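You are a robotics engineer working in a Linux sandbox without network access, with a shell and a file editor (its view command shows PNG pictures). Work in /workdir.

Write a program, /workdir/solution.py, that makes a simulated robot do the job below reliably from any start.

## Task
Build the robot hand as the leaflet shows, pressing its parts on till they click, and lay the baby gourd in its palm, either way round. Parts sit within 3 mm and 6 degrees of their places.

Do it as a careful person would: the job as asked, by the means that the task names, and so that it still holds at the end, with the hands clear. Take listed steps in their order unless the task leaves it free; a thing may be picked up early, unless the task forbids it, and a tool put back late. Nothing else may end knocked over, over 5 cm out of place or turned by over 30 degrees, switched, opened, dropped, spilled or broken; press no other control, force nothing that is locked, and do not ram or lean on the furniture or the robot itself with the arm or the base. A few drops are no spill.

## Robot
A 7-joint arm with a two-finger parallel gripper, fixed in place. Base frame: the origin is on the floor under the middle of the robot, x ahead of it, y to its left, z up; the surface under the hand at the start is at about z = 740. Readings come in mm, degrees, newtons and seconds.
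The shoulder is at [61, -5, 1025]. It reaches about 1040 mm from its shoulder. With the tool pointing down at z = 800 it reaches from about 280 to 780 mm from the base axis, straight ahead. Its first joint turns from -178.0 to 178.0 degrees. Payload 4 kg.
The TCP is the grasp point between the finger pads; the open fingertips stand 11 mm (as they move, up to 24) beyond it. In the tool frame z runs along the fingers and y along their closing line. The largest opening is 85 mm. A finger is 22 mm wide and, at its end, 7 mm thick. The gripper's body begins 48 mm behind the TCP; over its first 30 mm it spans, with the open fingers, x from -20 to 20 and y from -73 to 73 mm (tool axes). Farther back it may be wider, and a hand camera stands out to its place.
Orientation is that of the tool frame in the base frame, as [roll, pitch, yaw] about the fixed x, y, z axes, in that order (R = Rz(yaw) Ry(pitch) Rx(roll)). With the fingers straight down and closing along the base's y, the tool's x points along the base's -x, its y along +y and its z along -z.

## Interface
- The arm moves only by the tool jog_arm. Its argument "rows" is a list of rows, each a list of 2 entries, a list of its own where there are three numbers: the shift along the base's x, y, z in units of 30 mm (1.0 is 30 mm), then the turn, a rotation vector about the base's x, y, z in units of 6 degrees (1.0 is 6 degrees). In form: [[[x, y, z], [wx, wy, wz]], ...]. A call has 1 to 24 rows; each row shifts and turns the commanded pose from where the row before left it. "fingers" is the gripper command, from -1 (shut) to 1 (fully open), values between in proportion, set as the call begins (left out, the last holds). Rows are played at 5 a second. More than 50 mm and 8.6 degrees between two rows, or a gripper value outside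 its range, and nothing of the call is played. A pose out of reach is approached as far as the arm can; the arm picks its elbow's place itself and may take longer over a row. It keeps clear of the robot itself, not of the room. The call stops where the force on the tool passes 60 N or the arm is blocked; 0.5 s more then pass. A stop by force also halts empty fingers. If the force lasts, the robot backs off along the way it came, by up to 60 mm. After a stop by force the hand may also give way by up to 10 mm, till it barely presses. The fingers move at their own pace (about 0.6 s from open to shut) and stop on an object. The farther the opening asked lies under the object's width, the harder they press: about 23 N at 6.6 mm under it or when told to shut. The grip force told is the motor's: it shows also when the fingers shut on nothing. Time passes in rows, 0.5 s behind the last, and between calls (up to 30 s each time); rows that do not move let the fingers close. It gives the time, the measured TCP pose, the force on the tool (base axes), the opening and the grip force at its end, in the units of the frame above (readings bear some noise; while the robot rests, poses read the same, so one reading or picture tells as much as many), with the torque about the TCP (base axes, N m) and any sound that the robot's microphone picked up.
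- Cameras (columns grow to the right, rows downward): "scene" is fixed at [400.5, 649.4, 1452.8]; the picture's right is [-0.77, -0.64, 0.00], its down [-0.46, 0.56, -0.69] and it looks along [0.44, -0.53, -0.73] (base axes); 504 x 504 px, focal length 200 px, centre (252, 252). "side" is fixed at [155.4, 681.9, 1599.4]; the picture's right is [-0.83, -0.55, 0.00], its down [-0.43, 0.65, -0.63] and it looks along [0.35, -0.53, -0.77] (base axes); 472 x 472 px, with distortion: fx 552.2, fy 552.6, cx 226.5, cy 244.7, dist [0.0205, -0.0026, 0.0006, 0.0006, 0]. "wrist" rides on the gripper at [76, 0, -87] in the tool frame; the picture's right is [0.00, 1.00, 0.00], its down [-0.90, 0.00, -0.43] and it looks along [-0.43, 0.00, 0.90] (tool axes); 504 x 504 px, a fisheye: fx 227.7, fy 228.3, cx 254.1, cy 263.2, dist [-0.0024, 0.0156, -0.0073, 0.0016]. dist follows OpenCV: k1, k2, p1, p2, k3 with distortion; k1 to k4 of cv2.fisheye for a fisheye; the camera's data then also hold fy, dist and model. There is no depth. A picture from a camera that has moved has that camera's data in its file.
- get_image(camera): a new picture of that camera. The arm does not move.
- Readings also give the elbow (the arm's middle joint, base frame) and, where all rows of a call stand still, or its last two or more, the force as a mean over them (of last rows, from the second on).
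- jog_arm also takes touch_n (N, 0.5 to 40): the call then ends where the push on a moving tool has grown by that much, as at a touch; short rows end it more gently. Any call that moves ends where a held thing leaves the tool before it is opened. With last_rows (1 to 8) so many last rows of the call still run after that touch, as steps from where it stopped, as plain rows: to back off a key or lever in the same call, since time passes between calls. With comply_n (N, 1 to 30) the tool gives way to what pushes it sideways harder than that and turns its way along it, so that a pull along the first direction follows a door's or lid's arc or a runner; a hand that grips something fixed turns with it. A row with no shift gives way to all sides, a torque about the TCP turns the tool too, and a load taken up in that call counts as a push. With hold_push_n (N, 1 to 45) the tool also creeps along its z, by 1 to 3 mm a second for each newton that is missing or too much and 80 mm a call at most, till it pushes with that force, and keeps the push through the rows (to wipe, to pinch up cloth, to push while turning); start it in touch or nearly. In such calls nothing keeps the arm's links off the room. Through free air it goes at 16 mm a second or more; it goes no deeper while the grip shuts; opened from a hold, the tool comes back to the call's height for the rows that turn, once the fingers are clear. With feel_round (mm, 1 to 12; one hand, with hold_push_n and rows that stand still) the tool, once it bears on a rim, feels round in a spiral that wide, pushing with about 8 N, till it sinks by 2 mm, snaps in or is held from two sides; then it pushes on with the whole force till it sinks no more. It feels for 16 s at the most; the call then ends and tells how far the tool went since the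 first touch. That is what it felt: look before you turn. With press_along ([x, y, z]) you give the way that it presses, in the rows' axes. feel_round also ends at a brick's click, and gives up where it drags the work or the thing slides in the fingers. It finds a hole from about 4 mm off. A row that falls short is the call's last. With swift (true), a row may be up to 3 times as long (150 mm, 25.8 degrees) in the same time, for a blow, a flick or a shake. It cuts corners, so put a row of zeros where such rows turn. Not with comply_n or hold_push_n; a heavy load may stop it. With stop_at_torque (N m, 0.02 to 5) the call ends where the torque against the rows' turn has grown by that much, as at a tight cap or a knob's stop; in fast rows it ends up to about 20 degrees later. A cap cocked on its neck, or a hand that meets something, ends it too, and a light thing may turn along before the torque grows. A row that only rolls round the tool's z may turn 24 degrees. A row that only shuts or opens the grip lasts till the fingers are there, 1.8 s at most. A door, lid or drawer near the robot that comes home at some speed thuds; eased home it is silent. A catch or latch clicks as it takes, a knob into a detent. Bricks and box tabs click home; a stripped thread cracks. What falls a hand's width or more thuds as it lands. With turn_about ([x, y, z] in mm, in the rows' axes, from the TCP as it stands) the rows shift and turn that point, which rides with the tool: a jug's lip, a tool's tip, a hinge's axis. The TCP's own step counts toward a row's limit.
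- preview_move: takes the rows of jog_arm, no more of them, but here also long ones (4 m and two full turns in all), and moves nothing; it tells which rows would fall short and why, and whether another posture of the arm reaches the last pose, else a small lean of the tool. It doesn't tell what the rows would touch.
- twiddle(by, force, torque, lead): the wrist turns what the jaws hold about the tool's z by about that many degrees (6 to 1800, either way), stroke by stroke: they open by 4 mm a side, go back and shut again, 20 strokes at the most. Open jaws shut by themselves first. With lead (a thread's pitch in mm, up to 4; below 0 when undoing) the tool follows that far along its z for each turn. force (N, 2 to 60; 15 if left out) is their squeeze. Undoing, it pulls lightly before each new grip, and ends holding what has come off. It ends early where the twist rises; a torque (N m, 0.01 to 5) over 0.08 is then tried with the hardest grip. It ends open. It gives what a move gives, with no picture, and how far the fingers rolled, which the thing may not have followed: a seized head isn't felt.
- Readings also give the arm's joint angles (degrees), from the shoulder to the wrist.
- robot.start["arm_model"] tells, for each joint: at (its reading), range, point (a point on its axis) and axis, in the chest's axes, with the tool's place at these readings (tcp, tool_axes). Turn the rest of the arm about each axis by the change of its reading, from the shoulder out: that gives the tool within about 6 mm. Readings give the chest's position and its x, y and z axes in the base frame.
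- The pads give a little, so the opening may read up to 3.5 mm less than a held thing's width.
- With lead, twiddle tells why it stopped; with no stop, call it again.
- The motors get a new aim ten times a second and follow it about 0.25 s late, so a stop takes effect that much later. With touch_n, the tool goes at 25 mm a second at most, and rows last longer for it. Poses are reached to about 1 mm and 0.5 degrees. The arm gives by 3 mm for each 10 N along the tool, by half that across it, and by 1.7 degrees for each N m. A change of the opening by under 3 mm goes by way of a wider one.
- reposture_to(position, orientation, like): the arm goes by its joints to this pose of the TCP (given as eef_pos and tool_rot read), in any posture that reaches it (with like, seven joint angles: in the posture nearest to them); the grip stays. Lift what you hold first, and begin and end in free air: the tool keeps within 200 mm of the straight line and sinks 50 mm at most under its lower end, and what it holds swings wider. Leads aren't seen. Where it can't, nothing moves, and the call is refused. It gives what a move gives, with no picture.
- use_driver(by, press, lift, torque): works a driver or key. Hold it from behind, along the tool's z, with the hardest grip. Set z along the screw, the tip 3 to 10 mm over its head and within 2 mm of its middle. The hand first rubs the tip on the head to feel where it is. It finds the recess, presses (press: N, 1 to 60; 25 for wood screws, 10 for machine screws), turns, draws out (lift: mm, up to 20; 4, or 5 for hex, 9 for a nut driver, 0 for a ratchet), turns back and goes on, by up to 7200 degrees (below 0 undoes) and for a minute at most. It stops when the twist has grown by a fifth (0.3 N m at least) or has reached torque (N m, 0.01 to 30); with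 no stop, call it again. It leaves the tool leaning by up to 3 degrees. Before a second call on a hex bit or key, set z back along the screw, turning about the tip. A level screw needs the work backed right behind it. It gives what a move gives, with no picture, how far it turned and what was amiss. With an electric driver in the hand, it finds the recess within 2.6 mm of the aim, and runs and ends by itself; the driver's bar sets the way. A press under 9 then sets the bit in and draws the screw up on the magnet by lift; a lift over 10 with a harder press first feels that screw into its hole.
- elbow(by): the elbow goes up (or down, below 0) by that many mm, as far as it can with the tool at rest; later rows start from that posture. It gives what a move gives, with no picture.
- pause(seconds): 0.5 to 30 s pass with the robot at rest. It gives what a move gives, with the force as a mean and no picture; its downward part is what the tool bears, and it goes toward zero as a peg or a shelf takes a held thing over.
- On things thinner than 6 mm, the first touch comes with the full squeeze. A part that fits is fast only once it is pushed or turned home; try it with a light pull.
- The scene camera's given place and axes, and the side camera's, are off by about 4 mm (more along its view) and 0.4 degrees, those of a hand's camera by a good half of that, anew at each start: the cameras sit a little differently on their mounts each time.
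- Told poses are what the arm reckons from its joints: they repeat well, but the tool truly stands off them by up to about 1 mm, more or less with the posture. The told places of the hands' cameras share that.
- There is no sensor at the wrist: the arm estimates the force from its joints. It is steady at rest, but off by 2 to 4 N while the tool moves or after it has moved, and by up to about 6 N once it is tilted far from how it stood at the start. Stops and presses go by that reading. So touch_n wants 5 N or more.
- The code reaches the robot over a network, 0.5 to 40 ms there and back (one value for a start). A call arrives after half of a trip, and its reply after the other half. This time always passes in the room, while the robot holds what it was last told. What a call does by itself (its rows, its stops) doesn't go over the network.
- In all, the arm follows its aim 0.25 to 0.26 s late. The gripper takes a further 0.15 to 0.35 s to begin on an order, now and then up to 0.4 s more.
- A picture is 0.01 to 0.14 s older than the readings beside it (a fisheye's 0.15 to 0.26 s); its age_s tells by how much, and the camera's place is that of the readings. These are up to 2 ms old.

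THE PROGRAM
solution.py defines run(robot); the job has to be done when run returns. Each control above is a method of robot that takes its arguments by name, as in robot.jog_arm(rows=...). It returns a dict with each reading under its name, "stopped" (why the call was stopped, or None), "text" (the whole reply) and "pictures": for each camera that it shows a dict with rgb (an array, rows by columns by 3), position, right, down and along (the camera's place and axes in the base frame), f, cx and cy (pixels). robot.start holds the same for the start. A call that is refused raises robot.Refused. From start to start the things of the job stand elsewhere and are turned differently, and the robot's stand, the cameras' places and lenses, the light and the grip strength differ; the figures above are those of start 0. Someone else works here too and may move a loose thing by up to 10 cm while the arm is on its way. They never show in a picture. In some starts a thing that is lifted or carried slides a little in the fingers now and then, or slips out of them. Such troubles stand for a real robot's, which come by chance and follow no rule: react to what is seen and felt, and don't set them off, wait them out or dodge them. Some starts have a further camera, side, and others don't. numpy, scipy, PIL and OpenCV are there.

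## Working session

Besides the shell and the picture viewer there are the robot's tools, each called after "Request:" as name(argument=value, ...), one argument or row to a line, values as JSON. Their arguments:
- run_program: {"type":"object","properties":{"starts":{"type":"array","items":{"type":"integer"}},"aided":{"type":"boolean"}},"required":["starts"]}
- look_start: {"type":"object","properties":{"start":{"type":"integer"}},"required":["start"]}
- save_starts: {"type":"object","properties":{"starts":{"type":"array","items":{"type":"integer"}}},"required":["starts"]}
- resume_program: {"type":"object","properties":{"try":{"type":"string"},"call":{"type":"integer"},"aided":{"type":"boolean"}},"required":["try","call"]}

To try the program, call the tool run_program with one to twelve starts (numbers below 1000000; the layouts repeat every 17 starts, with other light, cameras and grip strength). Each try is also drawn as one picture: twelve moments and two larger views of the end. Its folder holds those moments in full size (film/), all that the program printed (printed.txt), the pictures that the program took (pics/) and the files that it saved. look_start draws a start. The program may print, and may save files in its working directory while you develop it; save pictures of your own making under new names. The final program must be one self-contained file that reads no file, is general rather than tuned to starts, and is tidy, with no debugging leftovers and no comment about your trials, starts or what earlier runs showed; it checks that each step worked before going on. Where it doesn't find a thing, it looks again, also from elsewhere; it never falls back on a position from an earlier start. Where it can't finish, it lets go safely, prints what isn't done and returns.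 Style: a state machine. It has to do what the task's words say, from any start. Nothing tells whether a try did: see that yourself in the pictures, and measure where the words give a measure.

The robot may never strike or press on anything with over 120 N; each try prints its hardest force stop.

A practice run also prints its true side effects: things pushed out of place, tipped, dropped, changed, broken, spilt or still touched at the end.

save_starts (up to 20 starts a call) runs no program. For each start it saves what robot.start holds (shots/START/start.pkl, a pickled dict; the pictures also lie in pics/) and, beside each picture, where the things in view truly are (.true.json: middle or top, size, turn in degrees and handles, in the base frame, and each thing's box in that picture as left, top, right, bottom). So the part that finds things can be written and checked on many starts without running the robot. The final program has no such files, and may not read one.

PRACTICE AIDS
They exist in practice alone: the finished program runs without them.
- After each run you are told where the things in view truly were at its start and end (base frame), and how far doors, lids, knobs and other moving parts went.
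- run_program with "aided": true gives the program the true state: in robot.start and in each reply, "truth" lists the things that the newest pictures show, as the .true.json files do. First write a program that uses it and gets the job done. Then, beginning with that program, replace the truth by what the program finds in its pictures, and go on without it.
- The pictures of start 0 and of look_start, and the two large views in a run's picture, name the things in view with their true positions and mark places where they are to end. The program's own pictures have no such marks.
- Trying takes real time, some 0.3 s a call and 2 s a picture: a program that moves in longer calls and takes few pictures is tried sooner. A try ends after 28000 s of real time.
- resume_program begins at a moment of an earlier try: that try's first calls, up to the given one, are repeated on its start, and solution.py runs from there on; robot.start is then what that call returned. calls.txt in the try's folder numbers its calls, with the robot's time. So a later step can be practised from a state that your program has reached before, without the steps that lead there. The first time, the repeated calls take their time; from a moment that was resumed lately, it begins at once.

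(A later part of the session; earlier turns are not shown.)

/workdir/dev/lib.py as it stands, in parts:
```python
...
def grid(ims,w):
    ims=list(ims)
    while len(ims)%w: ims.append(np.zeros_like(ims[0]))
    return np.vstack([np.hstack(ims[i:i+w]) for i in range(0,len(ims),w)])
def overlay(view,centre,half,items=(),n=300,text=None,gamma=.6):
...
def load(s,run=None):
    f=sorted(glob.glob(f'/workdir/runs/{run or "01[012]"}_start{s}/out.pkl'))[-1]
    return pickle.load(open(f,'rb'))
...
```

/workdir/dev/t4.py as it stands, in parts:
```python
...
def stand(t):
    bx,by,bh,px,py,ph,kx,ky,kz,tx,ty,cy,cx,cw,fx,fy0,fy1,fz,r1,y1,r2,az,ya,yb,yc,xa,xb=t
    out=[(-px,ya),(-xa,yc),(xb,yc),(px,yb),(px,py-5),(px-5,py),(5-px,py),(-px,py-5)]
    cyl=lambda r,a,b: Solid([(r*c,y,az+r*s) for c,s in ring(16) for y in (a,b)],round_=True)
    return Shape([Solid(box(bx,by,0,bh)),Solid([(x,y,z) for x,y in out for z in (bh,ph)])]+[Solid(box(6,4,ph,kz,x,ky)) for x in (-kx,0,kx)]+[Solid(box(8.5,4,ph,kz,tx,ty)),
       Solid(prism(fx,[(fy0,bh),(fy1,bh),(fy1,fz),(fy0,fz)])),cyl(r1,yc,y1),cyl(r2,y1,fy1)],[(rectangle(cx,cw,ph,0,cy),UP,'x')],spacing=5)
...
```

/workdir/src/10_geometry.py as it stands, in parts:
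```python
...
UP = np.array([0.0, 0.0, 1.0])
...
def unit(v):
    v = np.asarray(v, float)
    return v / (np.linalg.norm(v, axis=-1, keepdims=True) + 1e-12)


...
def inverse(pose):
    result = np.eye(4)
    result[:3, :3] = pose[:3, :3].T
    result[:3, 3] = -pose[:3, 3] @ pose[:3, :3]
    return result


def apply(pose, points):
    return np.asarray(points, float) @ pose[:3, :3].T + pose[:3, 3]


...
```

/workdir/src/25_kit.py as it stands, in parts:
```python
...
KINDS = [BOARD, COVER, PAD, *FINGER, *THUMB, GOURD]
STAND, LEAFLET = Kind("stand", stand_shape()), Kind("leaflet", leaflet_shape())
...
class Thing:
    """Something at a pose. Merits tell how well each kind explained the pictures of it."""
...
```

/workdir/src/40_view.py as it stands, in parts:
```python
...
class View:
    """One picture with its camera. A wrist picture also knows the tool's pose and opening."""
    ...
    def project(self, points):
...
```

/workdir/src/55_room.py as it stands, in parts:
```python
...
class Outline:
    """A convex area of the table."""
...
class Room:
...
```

View /workdir/runs/012_start0/film.png

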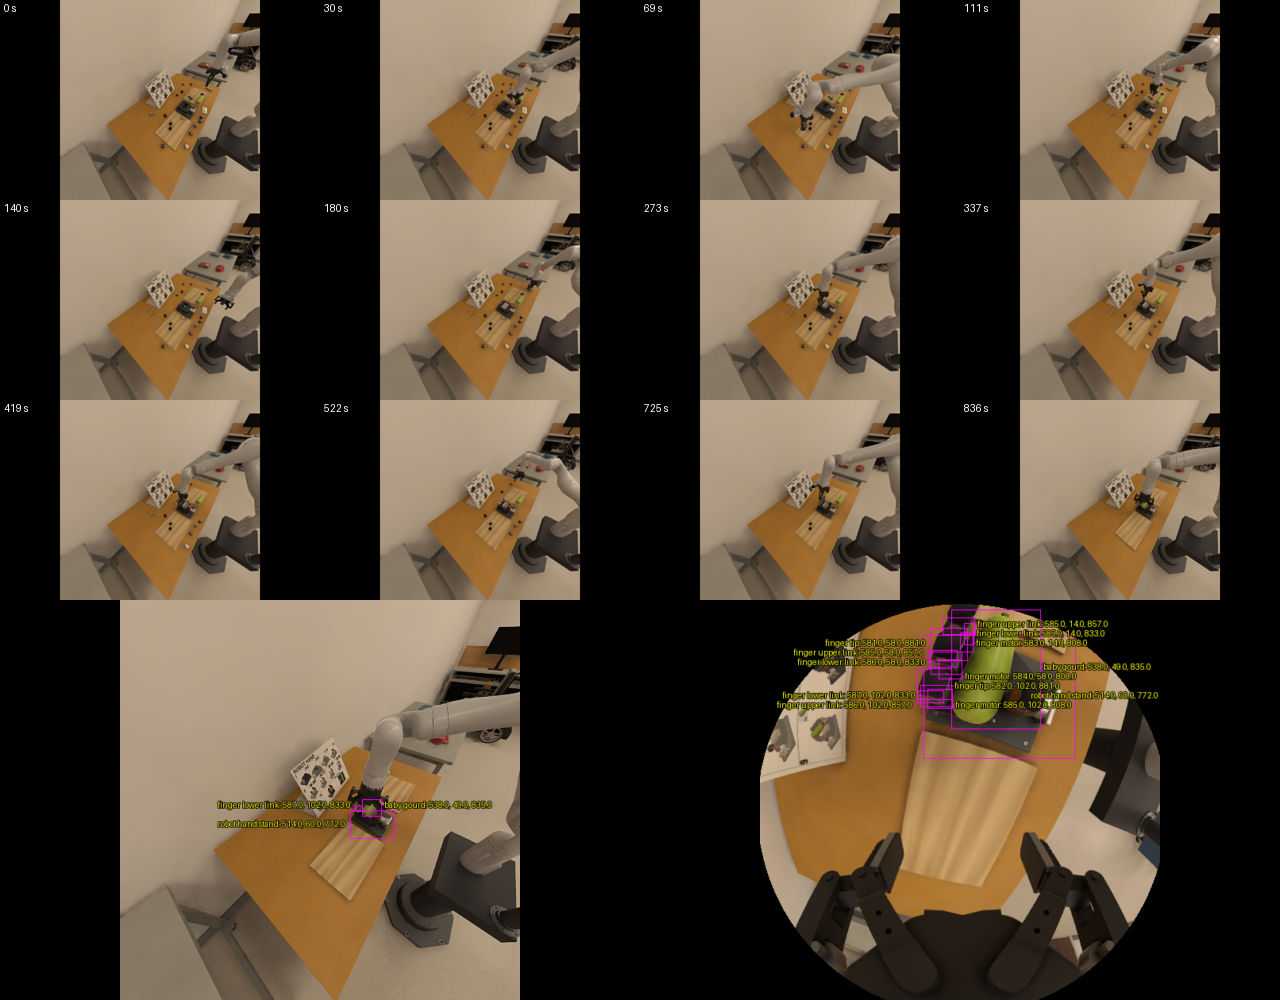

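```bash
cd /workdir && ls runs/012_start0 runs/012_start0/film; du -sh runs/012_start0; grep -n -A32 'choose \[16' runs/012_start0/log.txt | cut -c1-230 | head -44; grep -A14 '^present \[1 ' runs/012_start0/log.txt | cut -c1-200
```

```text
runs/012_start0:
calls.txt
film
film.png
log.txt
pics
printed.txt
rec.pkl
solution.py

runs/012_start0/film:
00_0s.png
01_30s.png
02_69s.png
03_111s.png
04_140s.png
05_180s.png
06_273s.png
07_337s.png
08_419s.png
09_522s.png
10_725s.png
11_836s.png
124M	runs/012_start0
178:choose [16 left] t=242.9 real=170 cpu=23
179-inspect [16 left] t=242.9 real=170 cpu=23
180-      #138 8 {'fingers': 1.0} 245.2 [557.9, -94.8, 823.3] [179.9, -0.3, 23.5] F [1.2, 1.4, 1.2] w 84.8 J [-14, 41, -4, 92, 4, 47, 31]
181-      #139 pic 51
182-      #140 7 {'fingers': 1.0} 247.2 [696.4, -42.7, 822.9] [-179.8, 0.4, 29.9] F [-0.6, 0.0, 1.5] w 84.8 J [-6, 57, -5, 57, 4, 67, 31]
183-      #141 pic 52
184-      #142 6 {'fingers': 1.0} 249.0 [673.6, -174.9, 822.9] [180.0, -0.2, 17.2] F [-0.4, 0.7, 1.1] w 84.8 J [-17, 56, -2, 58, 2, 66, 32]
185-      #143 pic 53
186-   -> finger motor [711.  -73.4 755.4] yaw 31.2 tilt 0.0 [('fm', 923, 0), ('fm', 670, 91), ('fu', 640, 180), ('fm', 629, 89), ('fm', 617, 89)] loose 16
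187-make_plan [16 left] t=249.0 real=174 cpu=23
188-   -> FINAL axis [1 0 0] holdcost 0.0 tilt 0 skew 0 open 38 cost 0.0 target [585.3 102.  792. ] tilt 0
189-pick [16 left] t=249.0 real=175 cpu=23
190-      #144 13 {'fingers': -0.11} 252.8 [711.6, -73.5, 818.0] [179.9, 0.1, -58.6] F [-0.1, 0.5, 0.8] w 38.0 J [-1, 60, 15, 52, -14, 70, -45]
191-      #145 pic 54
192-      #146 11 {'touch_n': 9} 255.7 [710.5, -73.4, 768.4] [179.9, 0.1, -58.6] F [-0.4, 1.4, 1.9] w 38.0 J [-1, 63, 15, 54, -14, 64, -45]
193-      #147 5 {'fingers': -1.0} 257.6 [710.5, -73.4, 768.4] [179.9, 0.1, -59.1] F [0.0, 1.2, 1.8] w 24.0 J [-1, 63, 15, 54, -14, 64, -45]
194-      #148 3  258.7 [710.2, -73.7, 804.4] [179.9, 0.0, -59.1] F [0.1, 1.2, 0.3] w 24.0 J [-1, 60, 15, 53, -14, 68, -45]
195-present [16 left] t=258.7 real=180 cpu=23
196-      #149 12  261.7 [585.2, 102.6, 843.3] [-179.9, 0.2, -1.2] F [-0.1, 0.6, 0.5] w 24.0 J [12, 42, 2, 84, -1, 54, -11]
197-      #150 pic 55
198-press [16 left] t=261.7 real=182 cpu=24
199-      #151 4 {'touch_n': 9} 263.1 [584.7, 101.8, 830.4] [180.0, 0.2, -1.3] F [0.0, 0.6, 1.8] w 24.0 J [12, 43, 2, 85, -1, 52, -11]
200-      #152 3  264.2 [585.0, 101.8, 831.9] [180.0, -0.2, -1.3] F [-0.7, 0.6, 0.8] w 24.0 J [12, 43, 2, 85, -1, 52, -11]
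201-      #153 3  265.3 [585.1, 101.9, 832.0] [180.0, -0.2, -1.3] F [-0.7, 0.4, 0.7] w 24.0 J [12, 43, 2, 85, -1, 52, -11]
202-      #154 3  266.4 [585.1, 102.1, 830.4] [-179.9, 0.5, -1.3] F [-1.1, 0.6, 0.8] w 24.0 J [12, 43, 1, 84, -1, 53, -11]
203-      #155 3 {'hold_push_n': 14} 269.1 [584.8, 102.2, 820.5] [179.9, 0.2, -1.3] F [-0.3, 0.4, 1.7] w 24.0 J [12, 44, 2, 85, -1, 51, -11] the tool went since the first touch: [-0.6, 0.1, -5.7] heard: snap stopped in row 3: it s
204-      #156 5 {'fingers': -0.15} 271.0 [584.8, 102.2, 820.5] [179.9, 0.2, -1.3] F [0.2, 0.5, 1.1] w 36.4 J [12, 44, 2, 85, -1, 51, -11]
205-      #157 7  272.9 [584.5, 102.3, 880.4] [179.9, 0.2, -1.3] F [0.7, 0.2, 0.5] w 36.4 J [12, 39, 2, 82, -1, 59, -11]
206-verify [16 left] t=272.9 real=189 cpu=24
207-      #158 pic 56
208-choose [15 left] t=272.9 real=190 cpu=24
209-inspect [15 left] t=272.9 real=190 cpu=24
210-      #159 10 {'fingers': 1.0} 275.5 [330.6, -5.6, 823.1] [180.0, 0.2, -1.2] F [0.3, 0.9, 0.0] w 85.2 J [-1, 20, 1, 136, -1, 24, 1]
present [1 left] t=817.2 real=604 cpu=43
      #513 13  820.4 [528.1, 38.4, 930.8] [-150.0, -0.1, -91.1] F [-0.5, 1.4, -0.3] w 46.0 J [16, 14, 10, 124, 6, 12, -104]
      #514 pic 157
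lay [1 left] t=820.4 real=607 cpu=43
      #515 3  821.6 [526.0, 38.1, 918.7] [-149.9, 0.1, -91.6] F [-0.3, 1.9, -0.6] w 46.0 J [17, 16, 11, 125, 6, 10, -104]
      #516 18 {'touch_n': 7} 826.0 [528.4, 38.6, 850.8] [-150.0, 0.0, -91.1] F [-1.1, 1.5, 1.5] w 46.0 J [15, 26, 10, 129, 5, -5, -103] stopped in row 18: the force on the tool changed by as much as w
      #517 5 {'fingers': 0.25} 827.7 [528.4, 38.6, 850.8] [-150.0, 0.0, -91.1] F [-0.2, 1.0, 1.4] w 53.6 J [15, 26, 10, 129, 5, -5, -103]
      #518 9  830.1 [488.6, 39.5, 919.5] [-150.0, 0.0, -91.1] F [0.4, 0.0, 0.9] w 53.6 J [23, 12, 17, 131, 5, 8, -103]
verify [1 left] t=830.1 real=615 cpu=43
      #519 pic 158
choose [0 left] t=830.1 real=615 cpu=43
finish [0 left] t=830.1 real=615 cpu=43
      #520 7 {'fingers': 1.0} 832.1 [419.9, 122.9, 957.7] [179.9, 0.1, -82.6] F [0.0, 0.5, 0.5] w 85.2 J [24, 15, 7, 106, -2, 59, -99]
      #521 pic 159
      #522 7 {'fingers': 1.0} 834.2 [566.8, 66.4, 957.0] [179.8, 0.1, -90.9] F [-1.4, 1.1, 0.8] w 85.2 J [13, 32, 9, 80, -5, 69, -94]
```

```bash
cd /workdir && df -h . | tail -1; cat > dev/rec.py <<'E'
exec(open('/workdir/dev/lib.py').read())
import os
sn=lambda k:''.join(w[0] for w in k.name.split()[:2]); K={k.name:k for k in KINDS+[STAND,LEAFLET]}
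def recs(run,states=None,ns=None):
    f=open(sorted(glob.glob(f'/workdir/runs/*{run}/rec.pkl'))[-1],'rb')
    while True:
        try: r=pickle.load(f)
        except Exception: return
        if states and r['state'] not in states.split(): continue
        if ns is not None and r['n'] not in ns: continue
        r['picture']['rgb']=cv2.imdecode(r['picture']['rgb'],1)
        r['view']=View(r['picture'],r['tool'],r['opening'],r['mount'])
        th=lambda t:t and Thing(K[t[0]],t[1],{K[k]:v for k,v in t[2].items()})
        room=Room(); room.stand=th(r['stand']); room.leaflet=th(r['leaflet']); room.loose=[th(t) for t in r['loose']]; room.mounted=[th(t) for t in r['mounted']]
        room.table=None if r['table'] is None else Outline(r['table']); room.planks=[Outline(p) for p in r['planks']]
        r['room']=room; r['part']=th(r['part'])
        yield r
E
python3 - <<'E'
exec(open('/workdir/dev/rec.py').read())
ims=[]
for run in ('012_start0','012_start5'):
    for r in recs(run,'finish'): ims.append(overlay(r['view'],r['room'].stand.centre+60*UP,100,n=330))
cv2.imwrite('/tmp/a.png',grid(ims,3))
E
ls runs/00*_start0/pics | head -20; ls /tmp/*.png | head -40
```

```text
/dev/vda        252G  2.4G   79G   3% /
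runs/002_start0/pics:
000_scene.json
000_scene.png
000_side.json
000_side.png
000_wrist.json
000_wrist.png
002_wrist.json
002_wrist.png

runs/003_start0/pics:
000_scene.json
000_scene.png
000_side.json
000_side.png
000_wrist.json
000_wrist.png
005_wrist.json
005_wrist.png
008_wrist.json
/tmp/a.png
```

View /tmp/a.png

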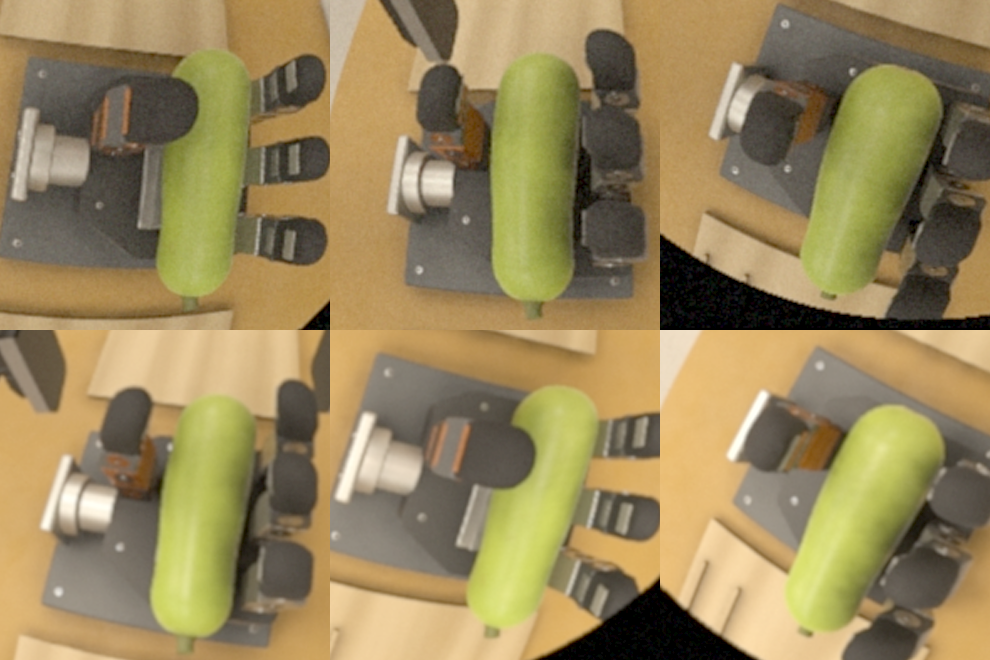

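```bash
cd /workdir && ls runs/001_start0/pics runs/002_start0/pics | grep png; ls *.png dev/*.png 2>/dev/null; python3 -c "
import json
for t in json.load(open('shots/0/pics/000_side.true.json'))['things'] if isinstance(json.load(open('shots/0/pics/000_side.true.json')),dict) else json.load(open('shots/0/pics/000_side.true.json')):
    if 'gourd' in t['name'] or 'pad' in t['name'] or 'stand' in t['name']: print(t)
" 2>&1 | tail -4; ls shots/0 shots/0/pics
```

```text
000_scene.png
000_side.png
000_wrist.png
002_wrist.png
{'name': 'robot hand stand', 'centre': [514.0, 60.0, 772.0], 'size': [160.0, 180.0, 64.0], 'yaw': -91.0, 'tilt': 0, 'foot_top_z': [740.0, 804.0], 'box': [188, 187, 306, 285]}
{'name': 'palm pad', 'centre': [423.0, -465.0, 751.0], 'size': [76.0, 44.0, 22.0], 'yaw': 159.0, 'tilt': 0, 'foot_top_z': [740.0, 762.0], 'box': [375, 100, 413, 129]}
{'name': 'baby gourd', 'centre': [448.0, -166.0, 772.0], 'size': [158.0, 52.0, 49.0], 'yaw': -90.0, 'tilt': 3, 'foot_top_z': [744.0, 801.0], 'box': [305, 153, 350, 201]}
shots/0:
pics
start.pkl

shots/0/pics:
000_scene.json
000_scene.png
000_scene.true.json
000_side.json
000_side.png
000_side.true.json
000_wrist.json
000_wrist.png
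000_wrist.true.jsonls: cannot access 'runs/001_start0/pics': No such file or directory
```

```bash
cd /workdir && ls runs/003_start0/pics | grep png | tr '\n' ' '; python3 - <<'E'
import cv2,glob,numpy as np
fs=sorted(glob.glob('/workdir/runs/003_start0/pics/*wrist.png'))[1:]
ims=[cv2.resize(cv2.imread(f),(200,200),interpolation=cv2.INTER_AREA) for f in fs]
while len(ims)%6: ims.append(0*ims[0])
cv2.imwrite('/tmp/a.png',np.vstack([np.hstack(ims[i:i+6]) for i in range(0,len(ims),6)]))
E
```

```text
000_scene.png 000_side.png 000_wrist.png 005_wrist.png 008_wrist.png 011_wrist.png 015_wrist.png 018_wrist.png 022_wrist.png 025_wrist.png 028_wrist.png 032_wrist.png 035_wrist.png 039_wrist.png 042_wrist.png 046_wrist.png 049_wrist.png 052_wrist.png 056_wrist.png 059_wrist.png 062_wrist.png 066_wrist.png 069_wrist.png 073_wrist.png 076_wrist.png 079_wrist.png 083_wrist.png 086_wrist.png 090_wrist.png 093_wrist.png 096_wrist.png 100_wrist.png 103_wrist.png 106_wrist.png 110_wrist.png 113_wrist.png 
```

View /tmp/a.png

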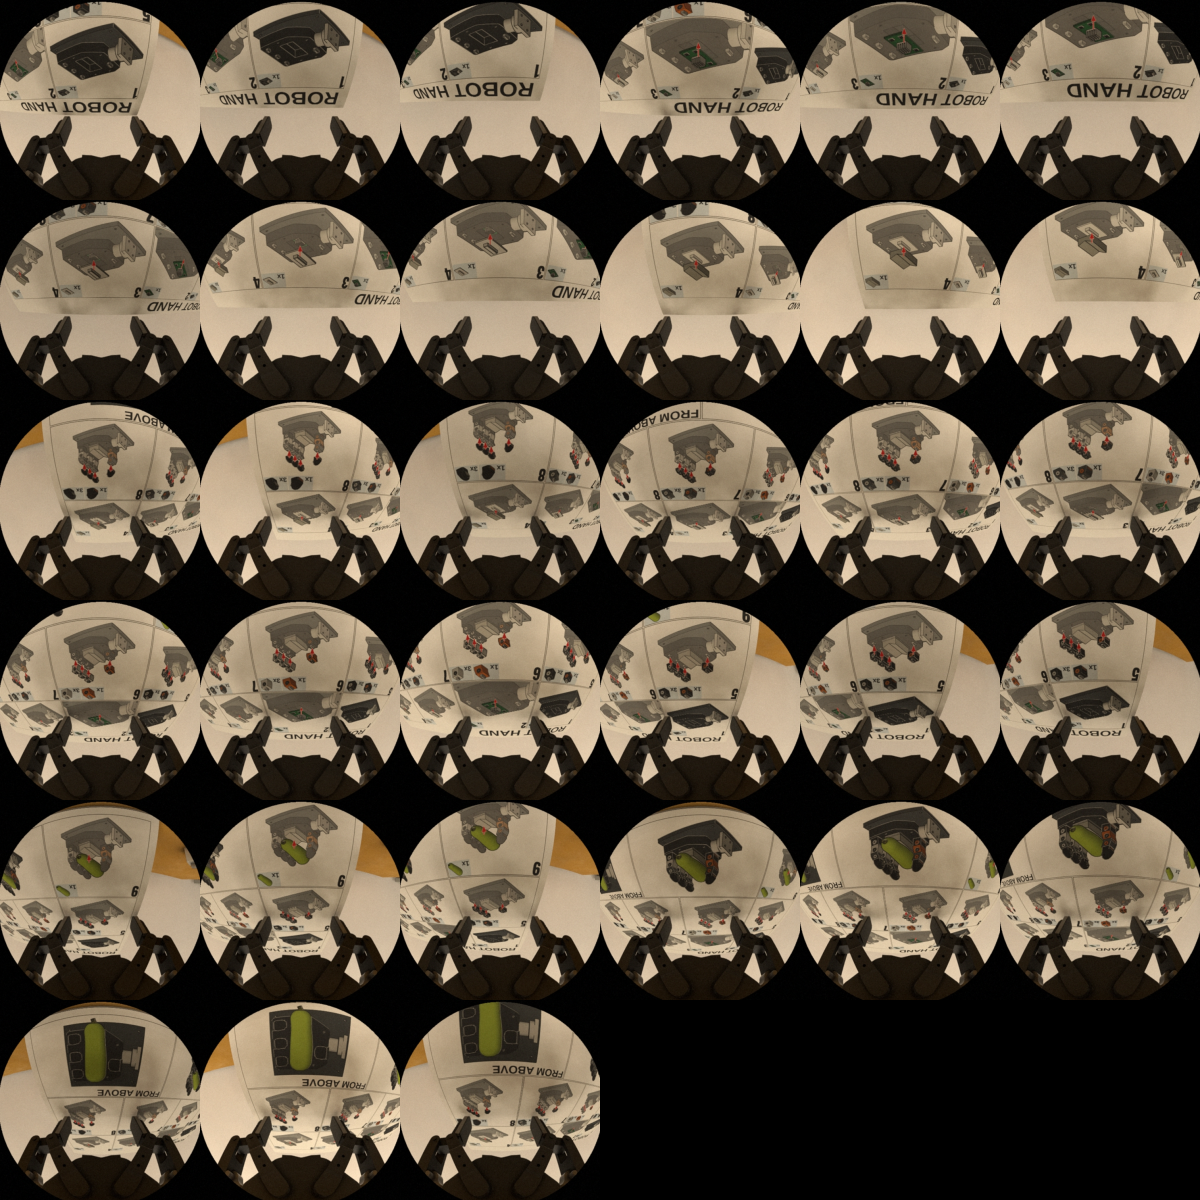

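```bash
cd /workdir && python3 - <<'E'
exec(open('/workdir/dev/rec.py').read())
L=next(recs('012_start0','finish'))['room'].leaflet.pose
ims=[]
for n in (106,110):
    j=json.load(open(f'runs/003_start0/pics/{n}_wrist.json')); j['rgb']=cv2.imread(f'runs/003_start0/pics/{n}_wrist.png')[...,::-1]
    v=View(j); u=unit([152,0,264])
    e=apply(inverse(L),v.eye)
    a,b=np.meshgrid(np.linspace(50,-50,600)+e[1],np.linspace(100,0,600))
    P=apply(L,a[...,None]*np.array([0,1,0])+b[...,None]*u)
    im=cv2.remap(j['rgb'][...,::-1].copy(),v.project(P).astype(np.float32),None,cv2.INTER_CUBIC)
    ims.append((255*(im/255.)**.5).astype(np.uint8))
cv2.imwrite('/tmp/a.png',np.hstack(ims))
E
```

```text
(no output)
```

View /tmp/a.png

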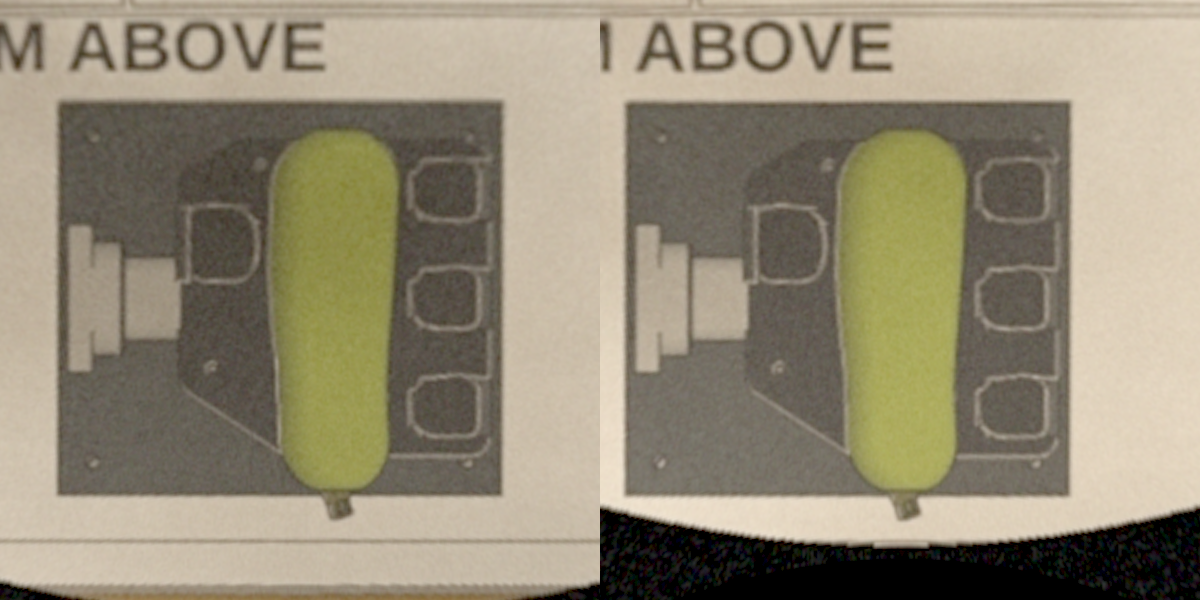

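```bash
cd /workdir && python3 - <<'E'
exec(open('/workdir/dev/rec.py').read())
ims=[]
rs=list(recs('012_start5','present verify'))
pr=[r for r in rs if r['state']=='present']; ve=[r for r in rs if r['state']=='verify']
for i in (0,1,2,3,4,8,12,15,17,19):
    r=pr[i]; k=r['part'].kind; p=r['tool']@r['held']; ims.append(overlay(r['view'],apply(p,k.shape.centre),k.shape.radius+22,[(k.shape,p)],n=240))
for i in (0,1,2,3,4,8,12,15,17,19):
    r=ve[i]; k=r['part'].kind; p=r['target']; ims.append(overlay(r['view'],apply(p,k.shape.centre),k.shape.radius+22,[(k.shape,p)],n=240))
cv2.imwrite('/tmp/a.png',grid(ims,5))
E
```

```text
(no output)
```

View /tmp/a.png

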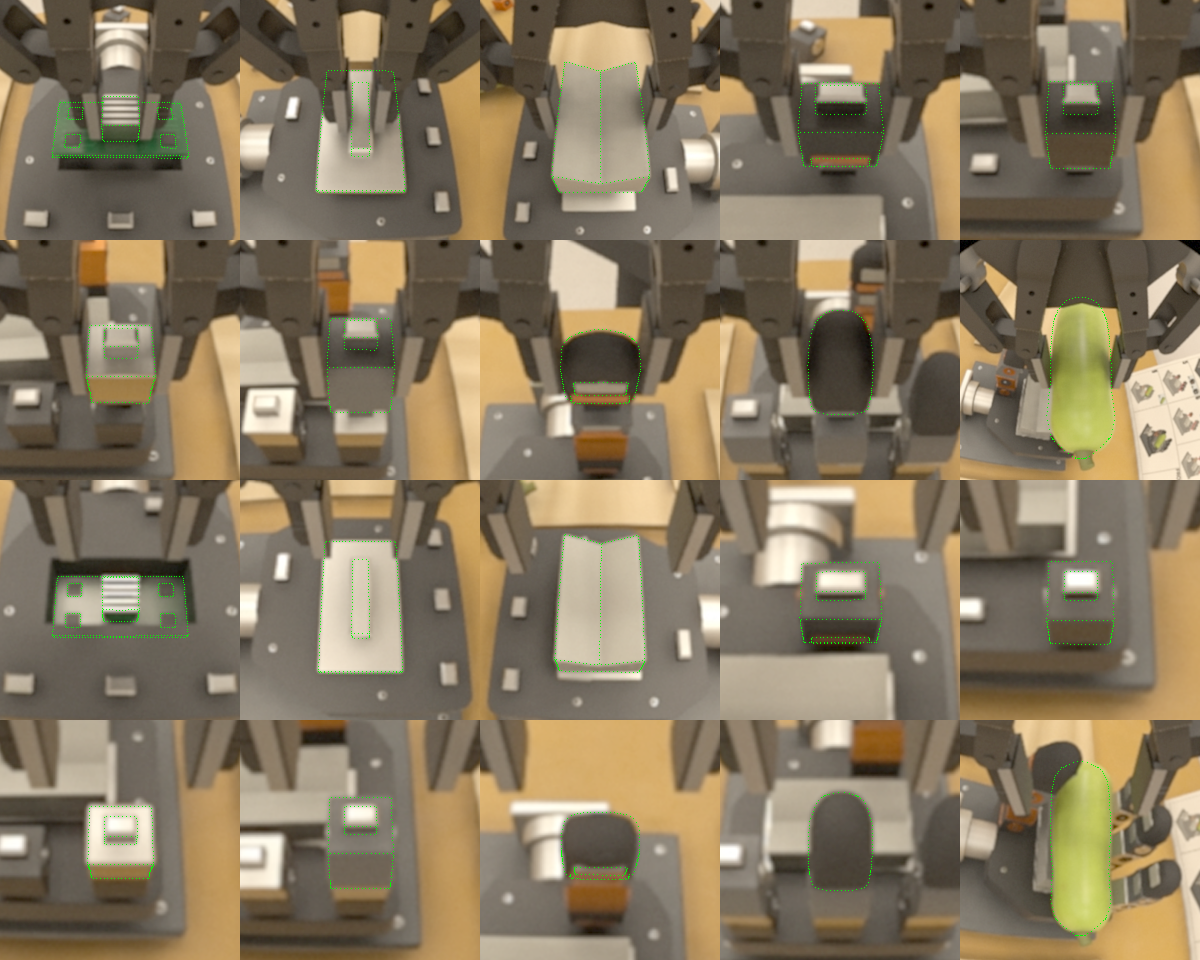

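Request:
run_program(
  starts=[1,2,3,10,11,14,15,16],
)

```text
start 1: the program ran to its end; ended at 1112 s after 661 calls; force stops 0; side effects: none; picture: runs/013_start1/film.png
truly, at the start (base frame, mm): robot hand stand middle [594.0, -18.0, 772.0], turned -89.0 degrees; palm pad middle [835.0, -360.0, 751.0], turned -19.0 degrees; baby gourd middle [548.0, -216.0, 772.0], turned -90.0 degrees; driver board middle [730.0, -299.0, 757.0], turned -30.0 degrees; palm cover middle [531.0, -477.0, 749.0], turned 97.0 degrees; finger motor middle [759.0, 253.0, 756.0], turned -86.0 degrees; finger lower link middle [464.0, 47.0, 756.0], turned 120.0 degrees; finger upper link middle [831.0, 172.0, 755.0], turned 105.0 degrees; finger tip middle [734.0, 31.0, 756.0], turned 63.0 degrees; finger motor middle [552.0, 178.0, 765.0], turned 6.0 degrees; finger lower link middle [551.0, 224.0, 765.0], turned 105.0 degrees; finger upper link middle [572.0, 308.0, 764.0], turned 43.0 degrees; finger tip middle [536.0, 425.0, 760.0], turned 106.0 degrees; finger motor middle [785.0, 64.0, 756.0], turned 61.0 degrees; finger lower link middle [766.0, -222.0, 756.0], turned 45.0 degrees; finger upper link middle [713.0, 220.0, 753.0], turned 59.0 degrees
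truly, at the end (base frame, mm): robot hand stand middle [594.0, -18.0, 772.0], turned -89.0 degrees; palm pad middle [616.0, -18.0, 807.0], turned -89.0 degrees; baby gourd middle [618.0, -29.0, 835.0], turned -88.0 degrees; driver board middle [616.0, -18.0, 779.0], turned -89.0 degrees; palm cover middle [616.0, -18.0, 797.0], turned -89.0 degrees; finger motor middle [665.0, -61.0, 808.0], turned 91.0 degrees; finger lower link middle [665.0, 27.0, 833.0], turned -89.0 degrees; finger upper link middle [665.0, 27.0, 857.0], turned -89.0 degrees; finger tip middle [660.0, 27.0, 881.0], turned -89.0 degrees; finger motor middle [664.0, -17.0, 808.0], turned -89.0 degrees; finger lower link middle [667.0, -61.0, 833.0], turned -90.0 degrees; finger upper link middle [666.0, -17.0, 857.0], turned -89.0 degrees; finger tip middle [662.0, -61.0, 881.0], turned -89.0 degrees; finger motor middle [663.0, 27.0, 808.0], turned 91.0 degrees; finger lower link middle [666.0, -17.0, 833.0], turned -89.0 degrees; finger upper link middle [666.0, -61.0, 857.0], turned -89.0 degrees
left 0 real 833 cpu 102

start 2: the program ran to its end; ended at 736 s after 460 calls; force stops 0; side effects: rh high b is still touched; picture: runs/013_start2/film.png
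truly, at the start (base frame, mm): robot hand stand middle [518.0, 50.0, 772.0], turned -90.0 degrees; palm pad middle [424.0, -326.0, 759.0], turned -148.0 degrees; baby gourd middle [383.0, -155.0, 763.0], turned -102.0 degrees; driver board middle [540.0, -139.0, 757.0], turned -115.0 degrees; palm cover middle [679.0, -208.0, 751.0], turned 131.0 degrees; finger motor middle [442.0, 511.0, 756.0], turned 172.0 degrees; finger lower link middle [572.0, 523.0, 756.0], turned 17.0 degrees; finger upper link middle [800.0, 250.0, 755.0], turned 7.0 degrees; finger tip middle [736.0, 325.0, 756.0], turned 17.0 degrees; finger motor middle [384.0, 26.0, 756.0], turned 97.0 degrees; finger lower link middle [541.0, 264.0, 765.0], turned -77.0 degrees; finger upper link middle [343.0, 370.0, 755.0], turned 46.0 degrees; finger tip middle [645.0, 115.0, 756.0], turned 73.0 degrees; finger motor middle [360.0, 222.0, 756.0], turned -163.0 degrees; finger lower link middle [442.0, 444.0, 765.0], turned 91.0 degrees; finger upper link middle [444.0, 328.0, 764.0], turned -62.0 degrees
truly, at the end (base frame, mm): robot hand stand middle [518.0, 50.0, 772.0], turned -90.0 degrees; palm pad middle [540.0, 50.0, 807.0], turned 90.0 degrees; baby gourd middle [383.0, -155.0, 763.0], turned -102.0 degrees; driver board middle [540.0, 50.0, 779.0], turned -90.0 degrees; palm cover middle [540.0, 50.0, 797.0], turned -90.0 degrees; finger motor middle [588.0, 6.0, 808.0], turned 90.0 degrees; finger lower link middle [590.0, 6.0, 833.0], turned -90.0 degrees; finger upper link middle [590.0, 94.0, 857.0], turned -90.0 degrees; finger tip middle [736.0, 325.0, 756.0], turned 17.0 degrees; finger motor middle [588.0, 94.0, 808.0], turned 90.0 degrees; finger lower link middle [590.0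, 94.0, 833.0], turned -90.0 degrees; finger upper link middle [589.0, 6.0, 875.0], turned -90.0 degrees; finger tip middle [645.0, 115.0, 756.0], turned 73.0 degrees; finger motor middle [588.0, 50.0, 808.0], turned 90.0 degrees; finger lower link middle [590.0, 50.0, 833.0], turned -90.0 degrees; finger upper link middle [590.0, 50.0, 857.0], turned -90.0 degrees
Stopped: pressing on the finger upper link took too many tries. Not done: finger upper link, thumb tip, finger tip, finger tip, finger tip, baby gourd.
left 6 real 592 cpu 48

start 3: the program ran to its end; ended at 968 s after 595 calls; force stops 0; side effects: none; picture: runs/013_start3/film.png
truly, at the start (base frame, mm): robot hand stand middle [469.0, 7.0, 772.0], turned -89.0 degrees; palm pad middle [407.0, -327.0, 760.0], turned -93.0 degrees; baby gourd middle [314.0, -257.0, 763.0], turned 75.0 degrees; driver board middle [309.0, 29.0, 748.0], turned -41.0 degrees; palm cover middle [517.0, -344.0, 758.0], turned 149.0 degrees; finger motor middle [678.0, 334.0, 756.0], turned -9.0 degrees; finger lower link middle [592.0, 55.0, 756.0], turned -10.0 degrees; finger upper link middle [285.0, 323.0, 755.0], turned 178.0 degrees; finger tip middle [360.0, 228.0, 765.0], turned 22.0 degrees; finger motor middle [468.0, 428.0, 765.0], turned -93.0 degrees; finger lower link middle [595.0, 207.0, 752.0], turned -1.0 degrees; finger upper link middle [602.0, 422.0, 752.0], turned -158.0 degrees; finger tip middle [630.0, 162.0, 756.0], turned 99.0 degrees; finger motor middle [303.0, -75.0, 756.0], turned -110.0 degrees; finger lower link middle [627.0, -59.0, 756.0], turned 60.0 degrees; finger upper link middle [573.0, 153.0, 760.0], turned 38.0 degrees
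truly, at the end (base frame, mm): robot hand stand middle [469.0, 7.0, 772.0], turned -89.0 degrees; palm pad middle [491.0, 7.0, 807.0], turned 91.0 degrees; baby gourd middle [493.0, -3.0, 835.0], turned -89.0 degrees; driver board middle [491.0, 7.0, 779.0], turned -89.0 degrees; palm cover middle [491.0, 7.0, 797.0], turned -89.0 degrees; finger motor middle [539.0, 7.0, 808.0], turned -90.0 degrees; finger lower link middle [541.0, 52.0, 833.0], turned -89.0 degrees; finger upper link middle [540.0, 52.0, 857.0], turned -89.0 degrees; finger tip middle [537.0, -37.0, 881.0], turned -89.0 degrees; finger motor middle [540.0, -37.0, 808.0], turned -89.0 degrees; finger lower link middle [542.0, -37.0, 833.0], turned -90.0 degrees; finger upper link middle [541.0, -37.0, 857.0], turned -89.0 degrees; finger tip middle [536.0, 51.0, 881.0], turned -89.0 degrees; finger motor middle [539.0, 51.0, 808.0], turned -89.0 degrees; finger lower link middle [541.0, 8.0, 833.0], turned -89.0 degrees; finger upper link middle [541.0, 8.0, 857.0], turned -89.0 degrees
left 0 real 712 cpu 56

start 10: the program ran to its end; ended at 1018 s after 643 calls; force stops 0; side effects: none; picture: runs/013_start10/film.png
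truly, at the start (base frame, mm): robot hand stand middle [562.0, -54.0, 772.0], turned -88.0 degrees; palm pad middle [602.0, -219.0, 760.0], turned 168.0 degrees; baby gourd middle [395.0, -191.0, 763.0], turned 102.0 degrees; driver board middle [693.0, -464.0, 753.0], turned 96.0 degrees; palm cover middle [415.0, -481.0, 749.0], turned -69.0 degrees; finger motor middle [752.0, 312.0, 756.0], turned -89.0 degrees; finger lower link middle [608.0, 417.0, 756.0], turned -65.0 degrees; finger upper link middle [709.0, 264.0, 751.0], turned -74.0 degrees; finger tip middle [430.0, 137.0, 756.0], turned -132.0 degrees; finger motor middle [511.0, 312.0, 765.0], turned -94.0 degrees; finger lower link middle [418.0, 220.0, 756.0], turned -74.0 degrees; finger upper link middle [416.0, 327.0, 755.0], turned 130.0 degrees; finger tip middle [735.0, 232.0, 756.0], turned 4.0 degrees; finger motor middle [517.0, 73.0, 765.0], turned 158.0 degrees; finger lower link middle [414.0, -50.0, 756.0], turned 77.0 degrees; finger upper link middle [667.0, 108.0, 764.0], turned -34.0 degrees
truly, at the end (base frame, mm): robot hand stand middle [563.0, -54.0, 772.0], turned -88.0 degrees; palm pad middle [585.0, -53.0, 807.0], turned 91.0 degrees; baby gourd middle [395.0, -191.0, 763.0], turned 102.0 degrees; driver board middle [584.0, -53.0, 779.0], turned 91.0 degrees; palm cover middle [584.0, -53.0, 797.0], turned 92.0 degrees; finger motor middle [634.0, -96.0, 808.0], turned -88.0 degrees; finger lower link middle [636.0, -96.0, 833.0], turned -88.0 degrees; finger upper link middle [561.0, 160.0, 760.0], turned 0.0 degrees; finger tip middle [430.0, 137.0, 756.0], turned -132.0 degrees; finger motor middle [632.0, -52.0, 808.0], turned -88.0 degrees; finger lower link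 middle [634.0, -52.0, 833.0], turned -89.0 degrees; finger upper link middle [634.0, -52.0, 857.0], turned -89.0 degrees; finger tip middle [735.0, 232.0, 756.0], turned 4.0 degrees; finger motor middle [631.0, -8.0, 808.0], turned 92.0 degrees; finger lower link middle [633.0, -8.0, 833.0], turned -88.0 degrees; finger upper link middle [633.0, -8.0, 857.0], turned -89.0 degrees
Stopped: inspecting the finger upper link took too many tries. Not done: finger upper link, thumb tip, finger tip, finger tip, finger tip, baby gourd.
left 6 real 762 cpu 63

start 11: the program ran to its end; ended at 914 s after 568 calls; force stops 0; side effects: none; picture: runs/013_start11/film.png
truly, at the start (base frame, mm): robot hand stand middle [519.0, -66.0, 772.0], turned -89.0 degrees; palm pad middle [570.0, -473.0, 760.0], turned 2.0 degrees; baby gourd middle [683.0, -119.0, 763.0], turned -67.0 degrees; driver board middle [367.0, -418.0, 748.0], turned 170.0 degrees; palm cover middle [348.0, -254.0, 749.0], turned -100.0 degrees; finger motor middle [686.0, 116.0, 756.0], turned -170.0 degrees; finger lower link middle [496.0, 295.0, 765.0], turned -96.0 degrees; finger upper link middle [557.0, 31.0, 752.0], turned 105.0 degrees; finger tip middle [680.0, 228.0, 756.0], turned 175.0 degrees; finger motor middle [551.0, 406.0, 752.0], turned -102.0 degrees; finger lower link middle [363.0, 101.0, 756.0], turned 131.0 degrees; finger upper link middle [548.0, 460.0, 755.0], turned -56.0 degrees; finger tip middle [361.0, 202.0, 756.0], turned 114.0 degrees; finger motor middle [356.0, 322.0, 756.0], turned 175.0 degrees; finger lower link middle [422.0, 371.0, 765.0], turned 121.0 degrees; finger upper link middle [545.0, 152.0, 764.0], turned 38.0 degrees
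truly, at the end (base frame, mm): robot hand stand middle [519.0, -66.0, 772.0], turned -89.0 degrees; palm pad middle [540.0, -66.0, 807.0], turned -89.0 degrees; baby gourd middle [543.0, -77.0, 835.0], turned -89.0 degrees; driver board middle [541.0, -66.0, 779.0], turned -89.0 degrees; palm cover middle [541.0, -66.0, 797.0], turned 91.0 degrees; finger motor middle [588.0, -21.0, 808.0], turned 90.0 degrees; finger lower link middle [591.0, -65.0, 833.0], turned -89.0 degrees; finger upper link middle [591.0, -109.0, 857.0], turned -90.0 degrees; finger tip middle [585.0, -21.0, 881.0], turned -90.0 degrees; finger motor middle [589.0, -109.0, 808.0], turned 91.0 degrees; finger lower link middle [590.0, -21.0, 833.0], turned -90.0 degrees; finger upper link middle [590.0, -65.0, 857.0], turned -89.0 degrees; finger tip middle [586.0, -109.0, 881.0], turned -89.0 degrees; finger motor middle [589.0, -65.0, 808.0], turned 91.0 degrees; finger lower link middle [591.0, -109.0, 833.0], turned -90.0 degrees; finger upper link middle [590.0, -21.0, 857.0], turned -89.0 degrees
left 0 real 713 cpu 55

start 14: the program ran to its end; ended at 792 s after 508 calls; force stops 0; side effects: none; picture: runs/013_start14/film.png
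truly, at the start (base frame, mm): robot hand stand middle [509.0, -94.0, 772.0], turned -86.0 degrees; palm pad middle [628.0, -539.0, 758.0], turned -82.0 degrees; baby gourd middle [367.0, -205.0, 763.0], turned -93.0 degrees; driver board middle [671.0, -10.0, 748.0], turned 94.0 degrees; palm cover middle [662.0, -271.0, 753.0], turned -40.0 degrees; finger motor middle [335.0, 345.0, 756.0], turned -15.0 degrees; finger lower link middle [339.0, -4.0, 756.0], turned 143.0 degrees; finger upper link middle [371.0, 272.0, 755.0], turned -73.0 degrees; finger tip middle [695.0, 70.0, 756.0], turned -72.0 degrees; finger motor middle [683.0, -129.0, 756.0], turned 87.0 degrees; finger lower link middle [336.0, 223.0, 756.0], turned -86.0 degrees; finger upper link middle [421.0, 200.0, 764.0], turned 17.0 degrees; finger tip middle [550.0, 182.0, 765.0], turned -141.0 degrees; finger motor middle [368.0, 124.0, 756.0], turned -12.0 degrees; finger lower link middle [360.0, 54.0, 756.0], turned 74.0 degrees; finger upper link middle [723.0, 160.0, 755.0], turned -163.0 degrees
truly, at the end (base frame, mm): robot hand stand middle [509.0, -94.0, 772.0], turned -86.0 degrees; palm pad middle [531.0, -92.0, 807.0], turned 94.0 degrees; baby gourd middle [531.0, -80.0, 834.0], turned 94.0 degrees; driver board middle [531.0, -93.0, 779.0], turned 94.0 degrees; palm cover middle [531.0, -93.0, 797.0], turned 94.0 degrees; finger motor middle [583.0, -133.0, 808.0], turned -85.0 degrees; finger lower link middle [581.0, -89.0, 833.0], turned -85.0 degrees; finger upper link middle [584.0, -133.0, 857.0], turned -85.0 degrees; finger tip middle [573.0, -45.0, 881.0], turned -85.0 degrees; finger motor middle [576.0, -45.0, 808.0], turned 95.0 degrees; finger lower link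 middle [585.0, -133.0, 833.0], turned -85.0 degrees; finger upper link middle [581.0, -89.0, 857.0], turned -85.0 degrees; finger tip middle [576.0, -89.0, 881.0], turned -84.0 degrees; finger motor middle [579.0, -89.0, 808.0], turned -85.0 degrees; finger lower link middle [578.0, -45.0, 833.0], turned -85.0 degrees; finger upper link middle [577.0, -45.0, 857.0], turned -85.0 degrees
left 0 real 636 cpu 47

start 15: the program ran to its end; ended at 639 s after 388 calls; force stops 0; side effects: rh low b is still touched; picture: runs/013_start15/film.png
truly, at the start (base frame, mm): robot hand stand middle [568.0, -100.0, 772.0], turned -90.0 degrees; palm pad middle [433.0, -475.0, 757.0], turned -117.0 degrees; baby gourd middle [388.0, -328.0, 763.0], turned -132.0 degrees; driver board middle [719.0, -133.0, 748.0], turned 78.0 degrees; palm cover middle [628.0, -273.0, 758.0], turned -84.0 degrees; finger motor middle [657.0, 35.0, 765.0], turned -42.0 degrees; finger lower link middle [642.0, 303.0, 765.0], turned -118.0 degrees; finger upper link middle [661.0, 393.0, 755.0], turned -153.0 degrees; finger tip middle [494.0, 356.0, 756.0], turned -26.0 degrees; finger motor middle [417.0, 182.0, 756.0], turned 57.0 degrees; finger lower link middle [402.0, -155.0, 756.0], turned -150.0 degrees; finger upper link middle [414.0, -54.0, 755.0], turned -154.0 degrees; finger tip middle [705.0, -31.0, 756.0], turned -61.0 degrees; finger motor middle [499.0, 92.0, 765.0], turned -159.0 degrees; finger lower link middle [735.0, 100.0, 756.0], turned 110.0 degrees; finger upper link middle [415.0, 94.0, 755.0], turned 44.0 degrees
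truly, at the end (base frame, mm): robot hand stand middle [568.0, -100.0, 772.0], turned -90.0 degrees; palm pad middle [590.0, -101.0, 807.0], turned 90.0 degrees; baby gourd middle [388.0, -328.0, 763.0], turned -132.0 degrees; driver board middle [590.0, -100.0, 779.0], turned 90.0 degrees; palm cover middle [590.0, -100.0, 797.0], turned 90.0 degrees; finger motor middle [638.0, -56.0, 808.0], turned -90.0 degrees; finger lower link middle [642.0, 303.0, 765.0], turned -118.0 degrees; finger upper link middle [661.0, 393.0, 755.0], turned -153.0 degrees; finger tip middle [494.0, 356.0, 756.0], turned -26.0 degrees; finger motor middle [638.0, -144.0, 808.0], turned 90.0 degrees; finger lower link middle [642.0, -101.0, 845.0], turned -90.0 degrees; finger upper link middle [414.0, -54.0, 755.0], turned -154.0 degrees; finger tip middle [705.0, -31.0, 756.0], turned -61.0 degrees; finger motor middle [638.0, -100.0, 808.0], turned 90.0 degrees; finger lower link middle [640.0, -56.0, 833.0], turned -90.0 degrees; finger upper link middle [415.0, 94.0, 755.0], turned 44.0 degrees
Setback: stopped in row 11: the held thing left the tool; the commanded pose is now the measured one
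Setback: the finger lower link slipped out
Stopped: pressing on the finger lower link took too many tries. Not done: finger lower link, finger lower link, thumb upper link, finger upper link, finger upper link, finger upper link, thumb tip, finger tip, finger tip, finger tip, baby gourd.
left 11 real 541 cpu 42

start 16: the program ran to its end; ended at 915 s after 562 calls; force stops 0; side effects: none; picture: runs/013_start16/film.png
truly, at the start (base frame, mm): robot hand stand middle [515.0, 239.0, 772.0], turned -93.0 degrees; palm pad middle [359.0, -104.0, 751.0], turned 119.0 degrees; baby gourd middle [448.0, 34.0, 772.0], turned -90.0 degrees; driver board middle [409.0, -230.0, 748.0], turned -76.0 degrees; palm cover middle [740.0, -93.0, 749.0], turned -130.0 degrees; finger motor middle [454.0, 493.0, 765.0], turned 83.0 degrees; finger lower link middle [494.0, 536.0, 765.0], turned -67.0 degrees; finger upper link middle [688.0, 505.0, 755.0], turned -4.0 degrees; finger tip middle [372.0, 665.0, 756.0], turned -147.0 degrees; finger motor middle [486.0, 342.0, 752.0], turned 89.0 degrees; finger lower link middle [358.0, 360.0, 756.0], turned -23.0 degrees; finger upper link middle [352.0, 566.0, 755.0], turned 101.0 degrees; finger tip middle [358.0, 492.0, 756.0], turned 154.0 degrees; finger motor middle [369.0, 257.0, 756.0], turned -171.0 degrees; finger lower link middle [569.0, 530.0, 765.0], turned -140.0 degrees; finger upper link middle [677.0, 659.0, 755.0], turned 50.0 degrees
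truly, at the end (base frame, mm): robot hand stand middle [515.0, 239.0, 772.0], turned -93.0 degrees; palm pad middle [537.0, 238.0, 807.0], turned -93.0 degrees; baby gourd middle [539.0, 227.0, 835.0], turned -92.0 degrees; driver board middle [537.0, 238.0, 779.0], turned -93.0 degrees; palm cover middle [537.0, 238.0, 797.0], turned -93.0 degrees; finger motor middle [585.0, 236.0, 808.0], turned 87.0 degrees; finger lower link middle [585.0, 192.0, 833.0], turned -93.0 degrees; finger upper link middle [589.0, 280.0, 857.0], turned -92.0 degrees; finger tip middle [580.0, 192.0, 881.0], turned -93.0 degrees; finger motor middle [583.0, 192.0, 808.0], turned -92.0 degrees; finger lower link middle [589.0, 280.0, 833.0], turned -93.0 degrees; finger upper link middle [587.0, 236.0, 857.0], turned -92.0 degrees; finger tip middle [582.0, 236.0, 881.0], turned -93.0 degrees; finger motor middle [587.0, 280.0, 808.0], turned 87.0 degrees; finger lower link middle [587.0, 236.0, 833.0], turned -92.0 degrees; finger upper link middle [585.0, 192.0, 857.0], turned -93.0 degrees
left 0 real 707 cpu 52
```

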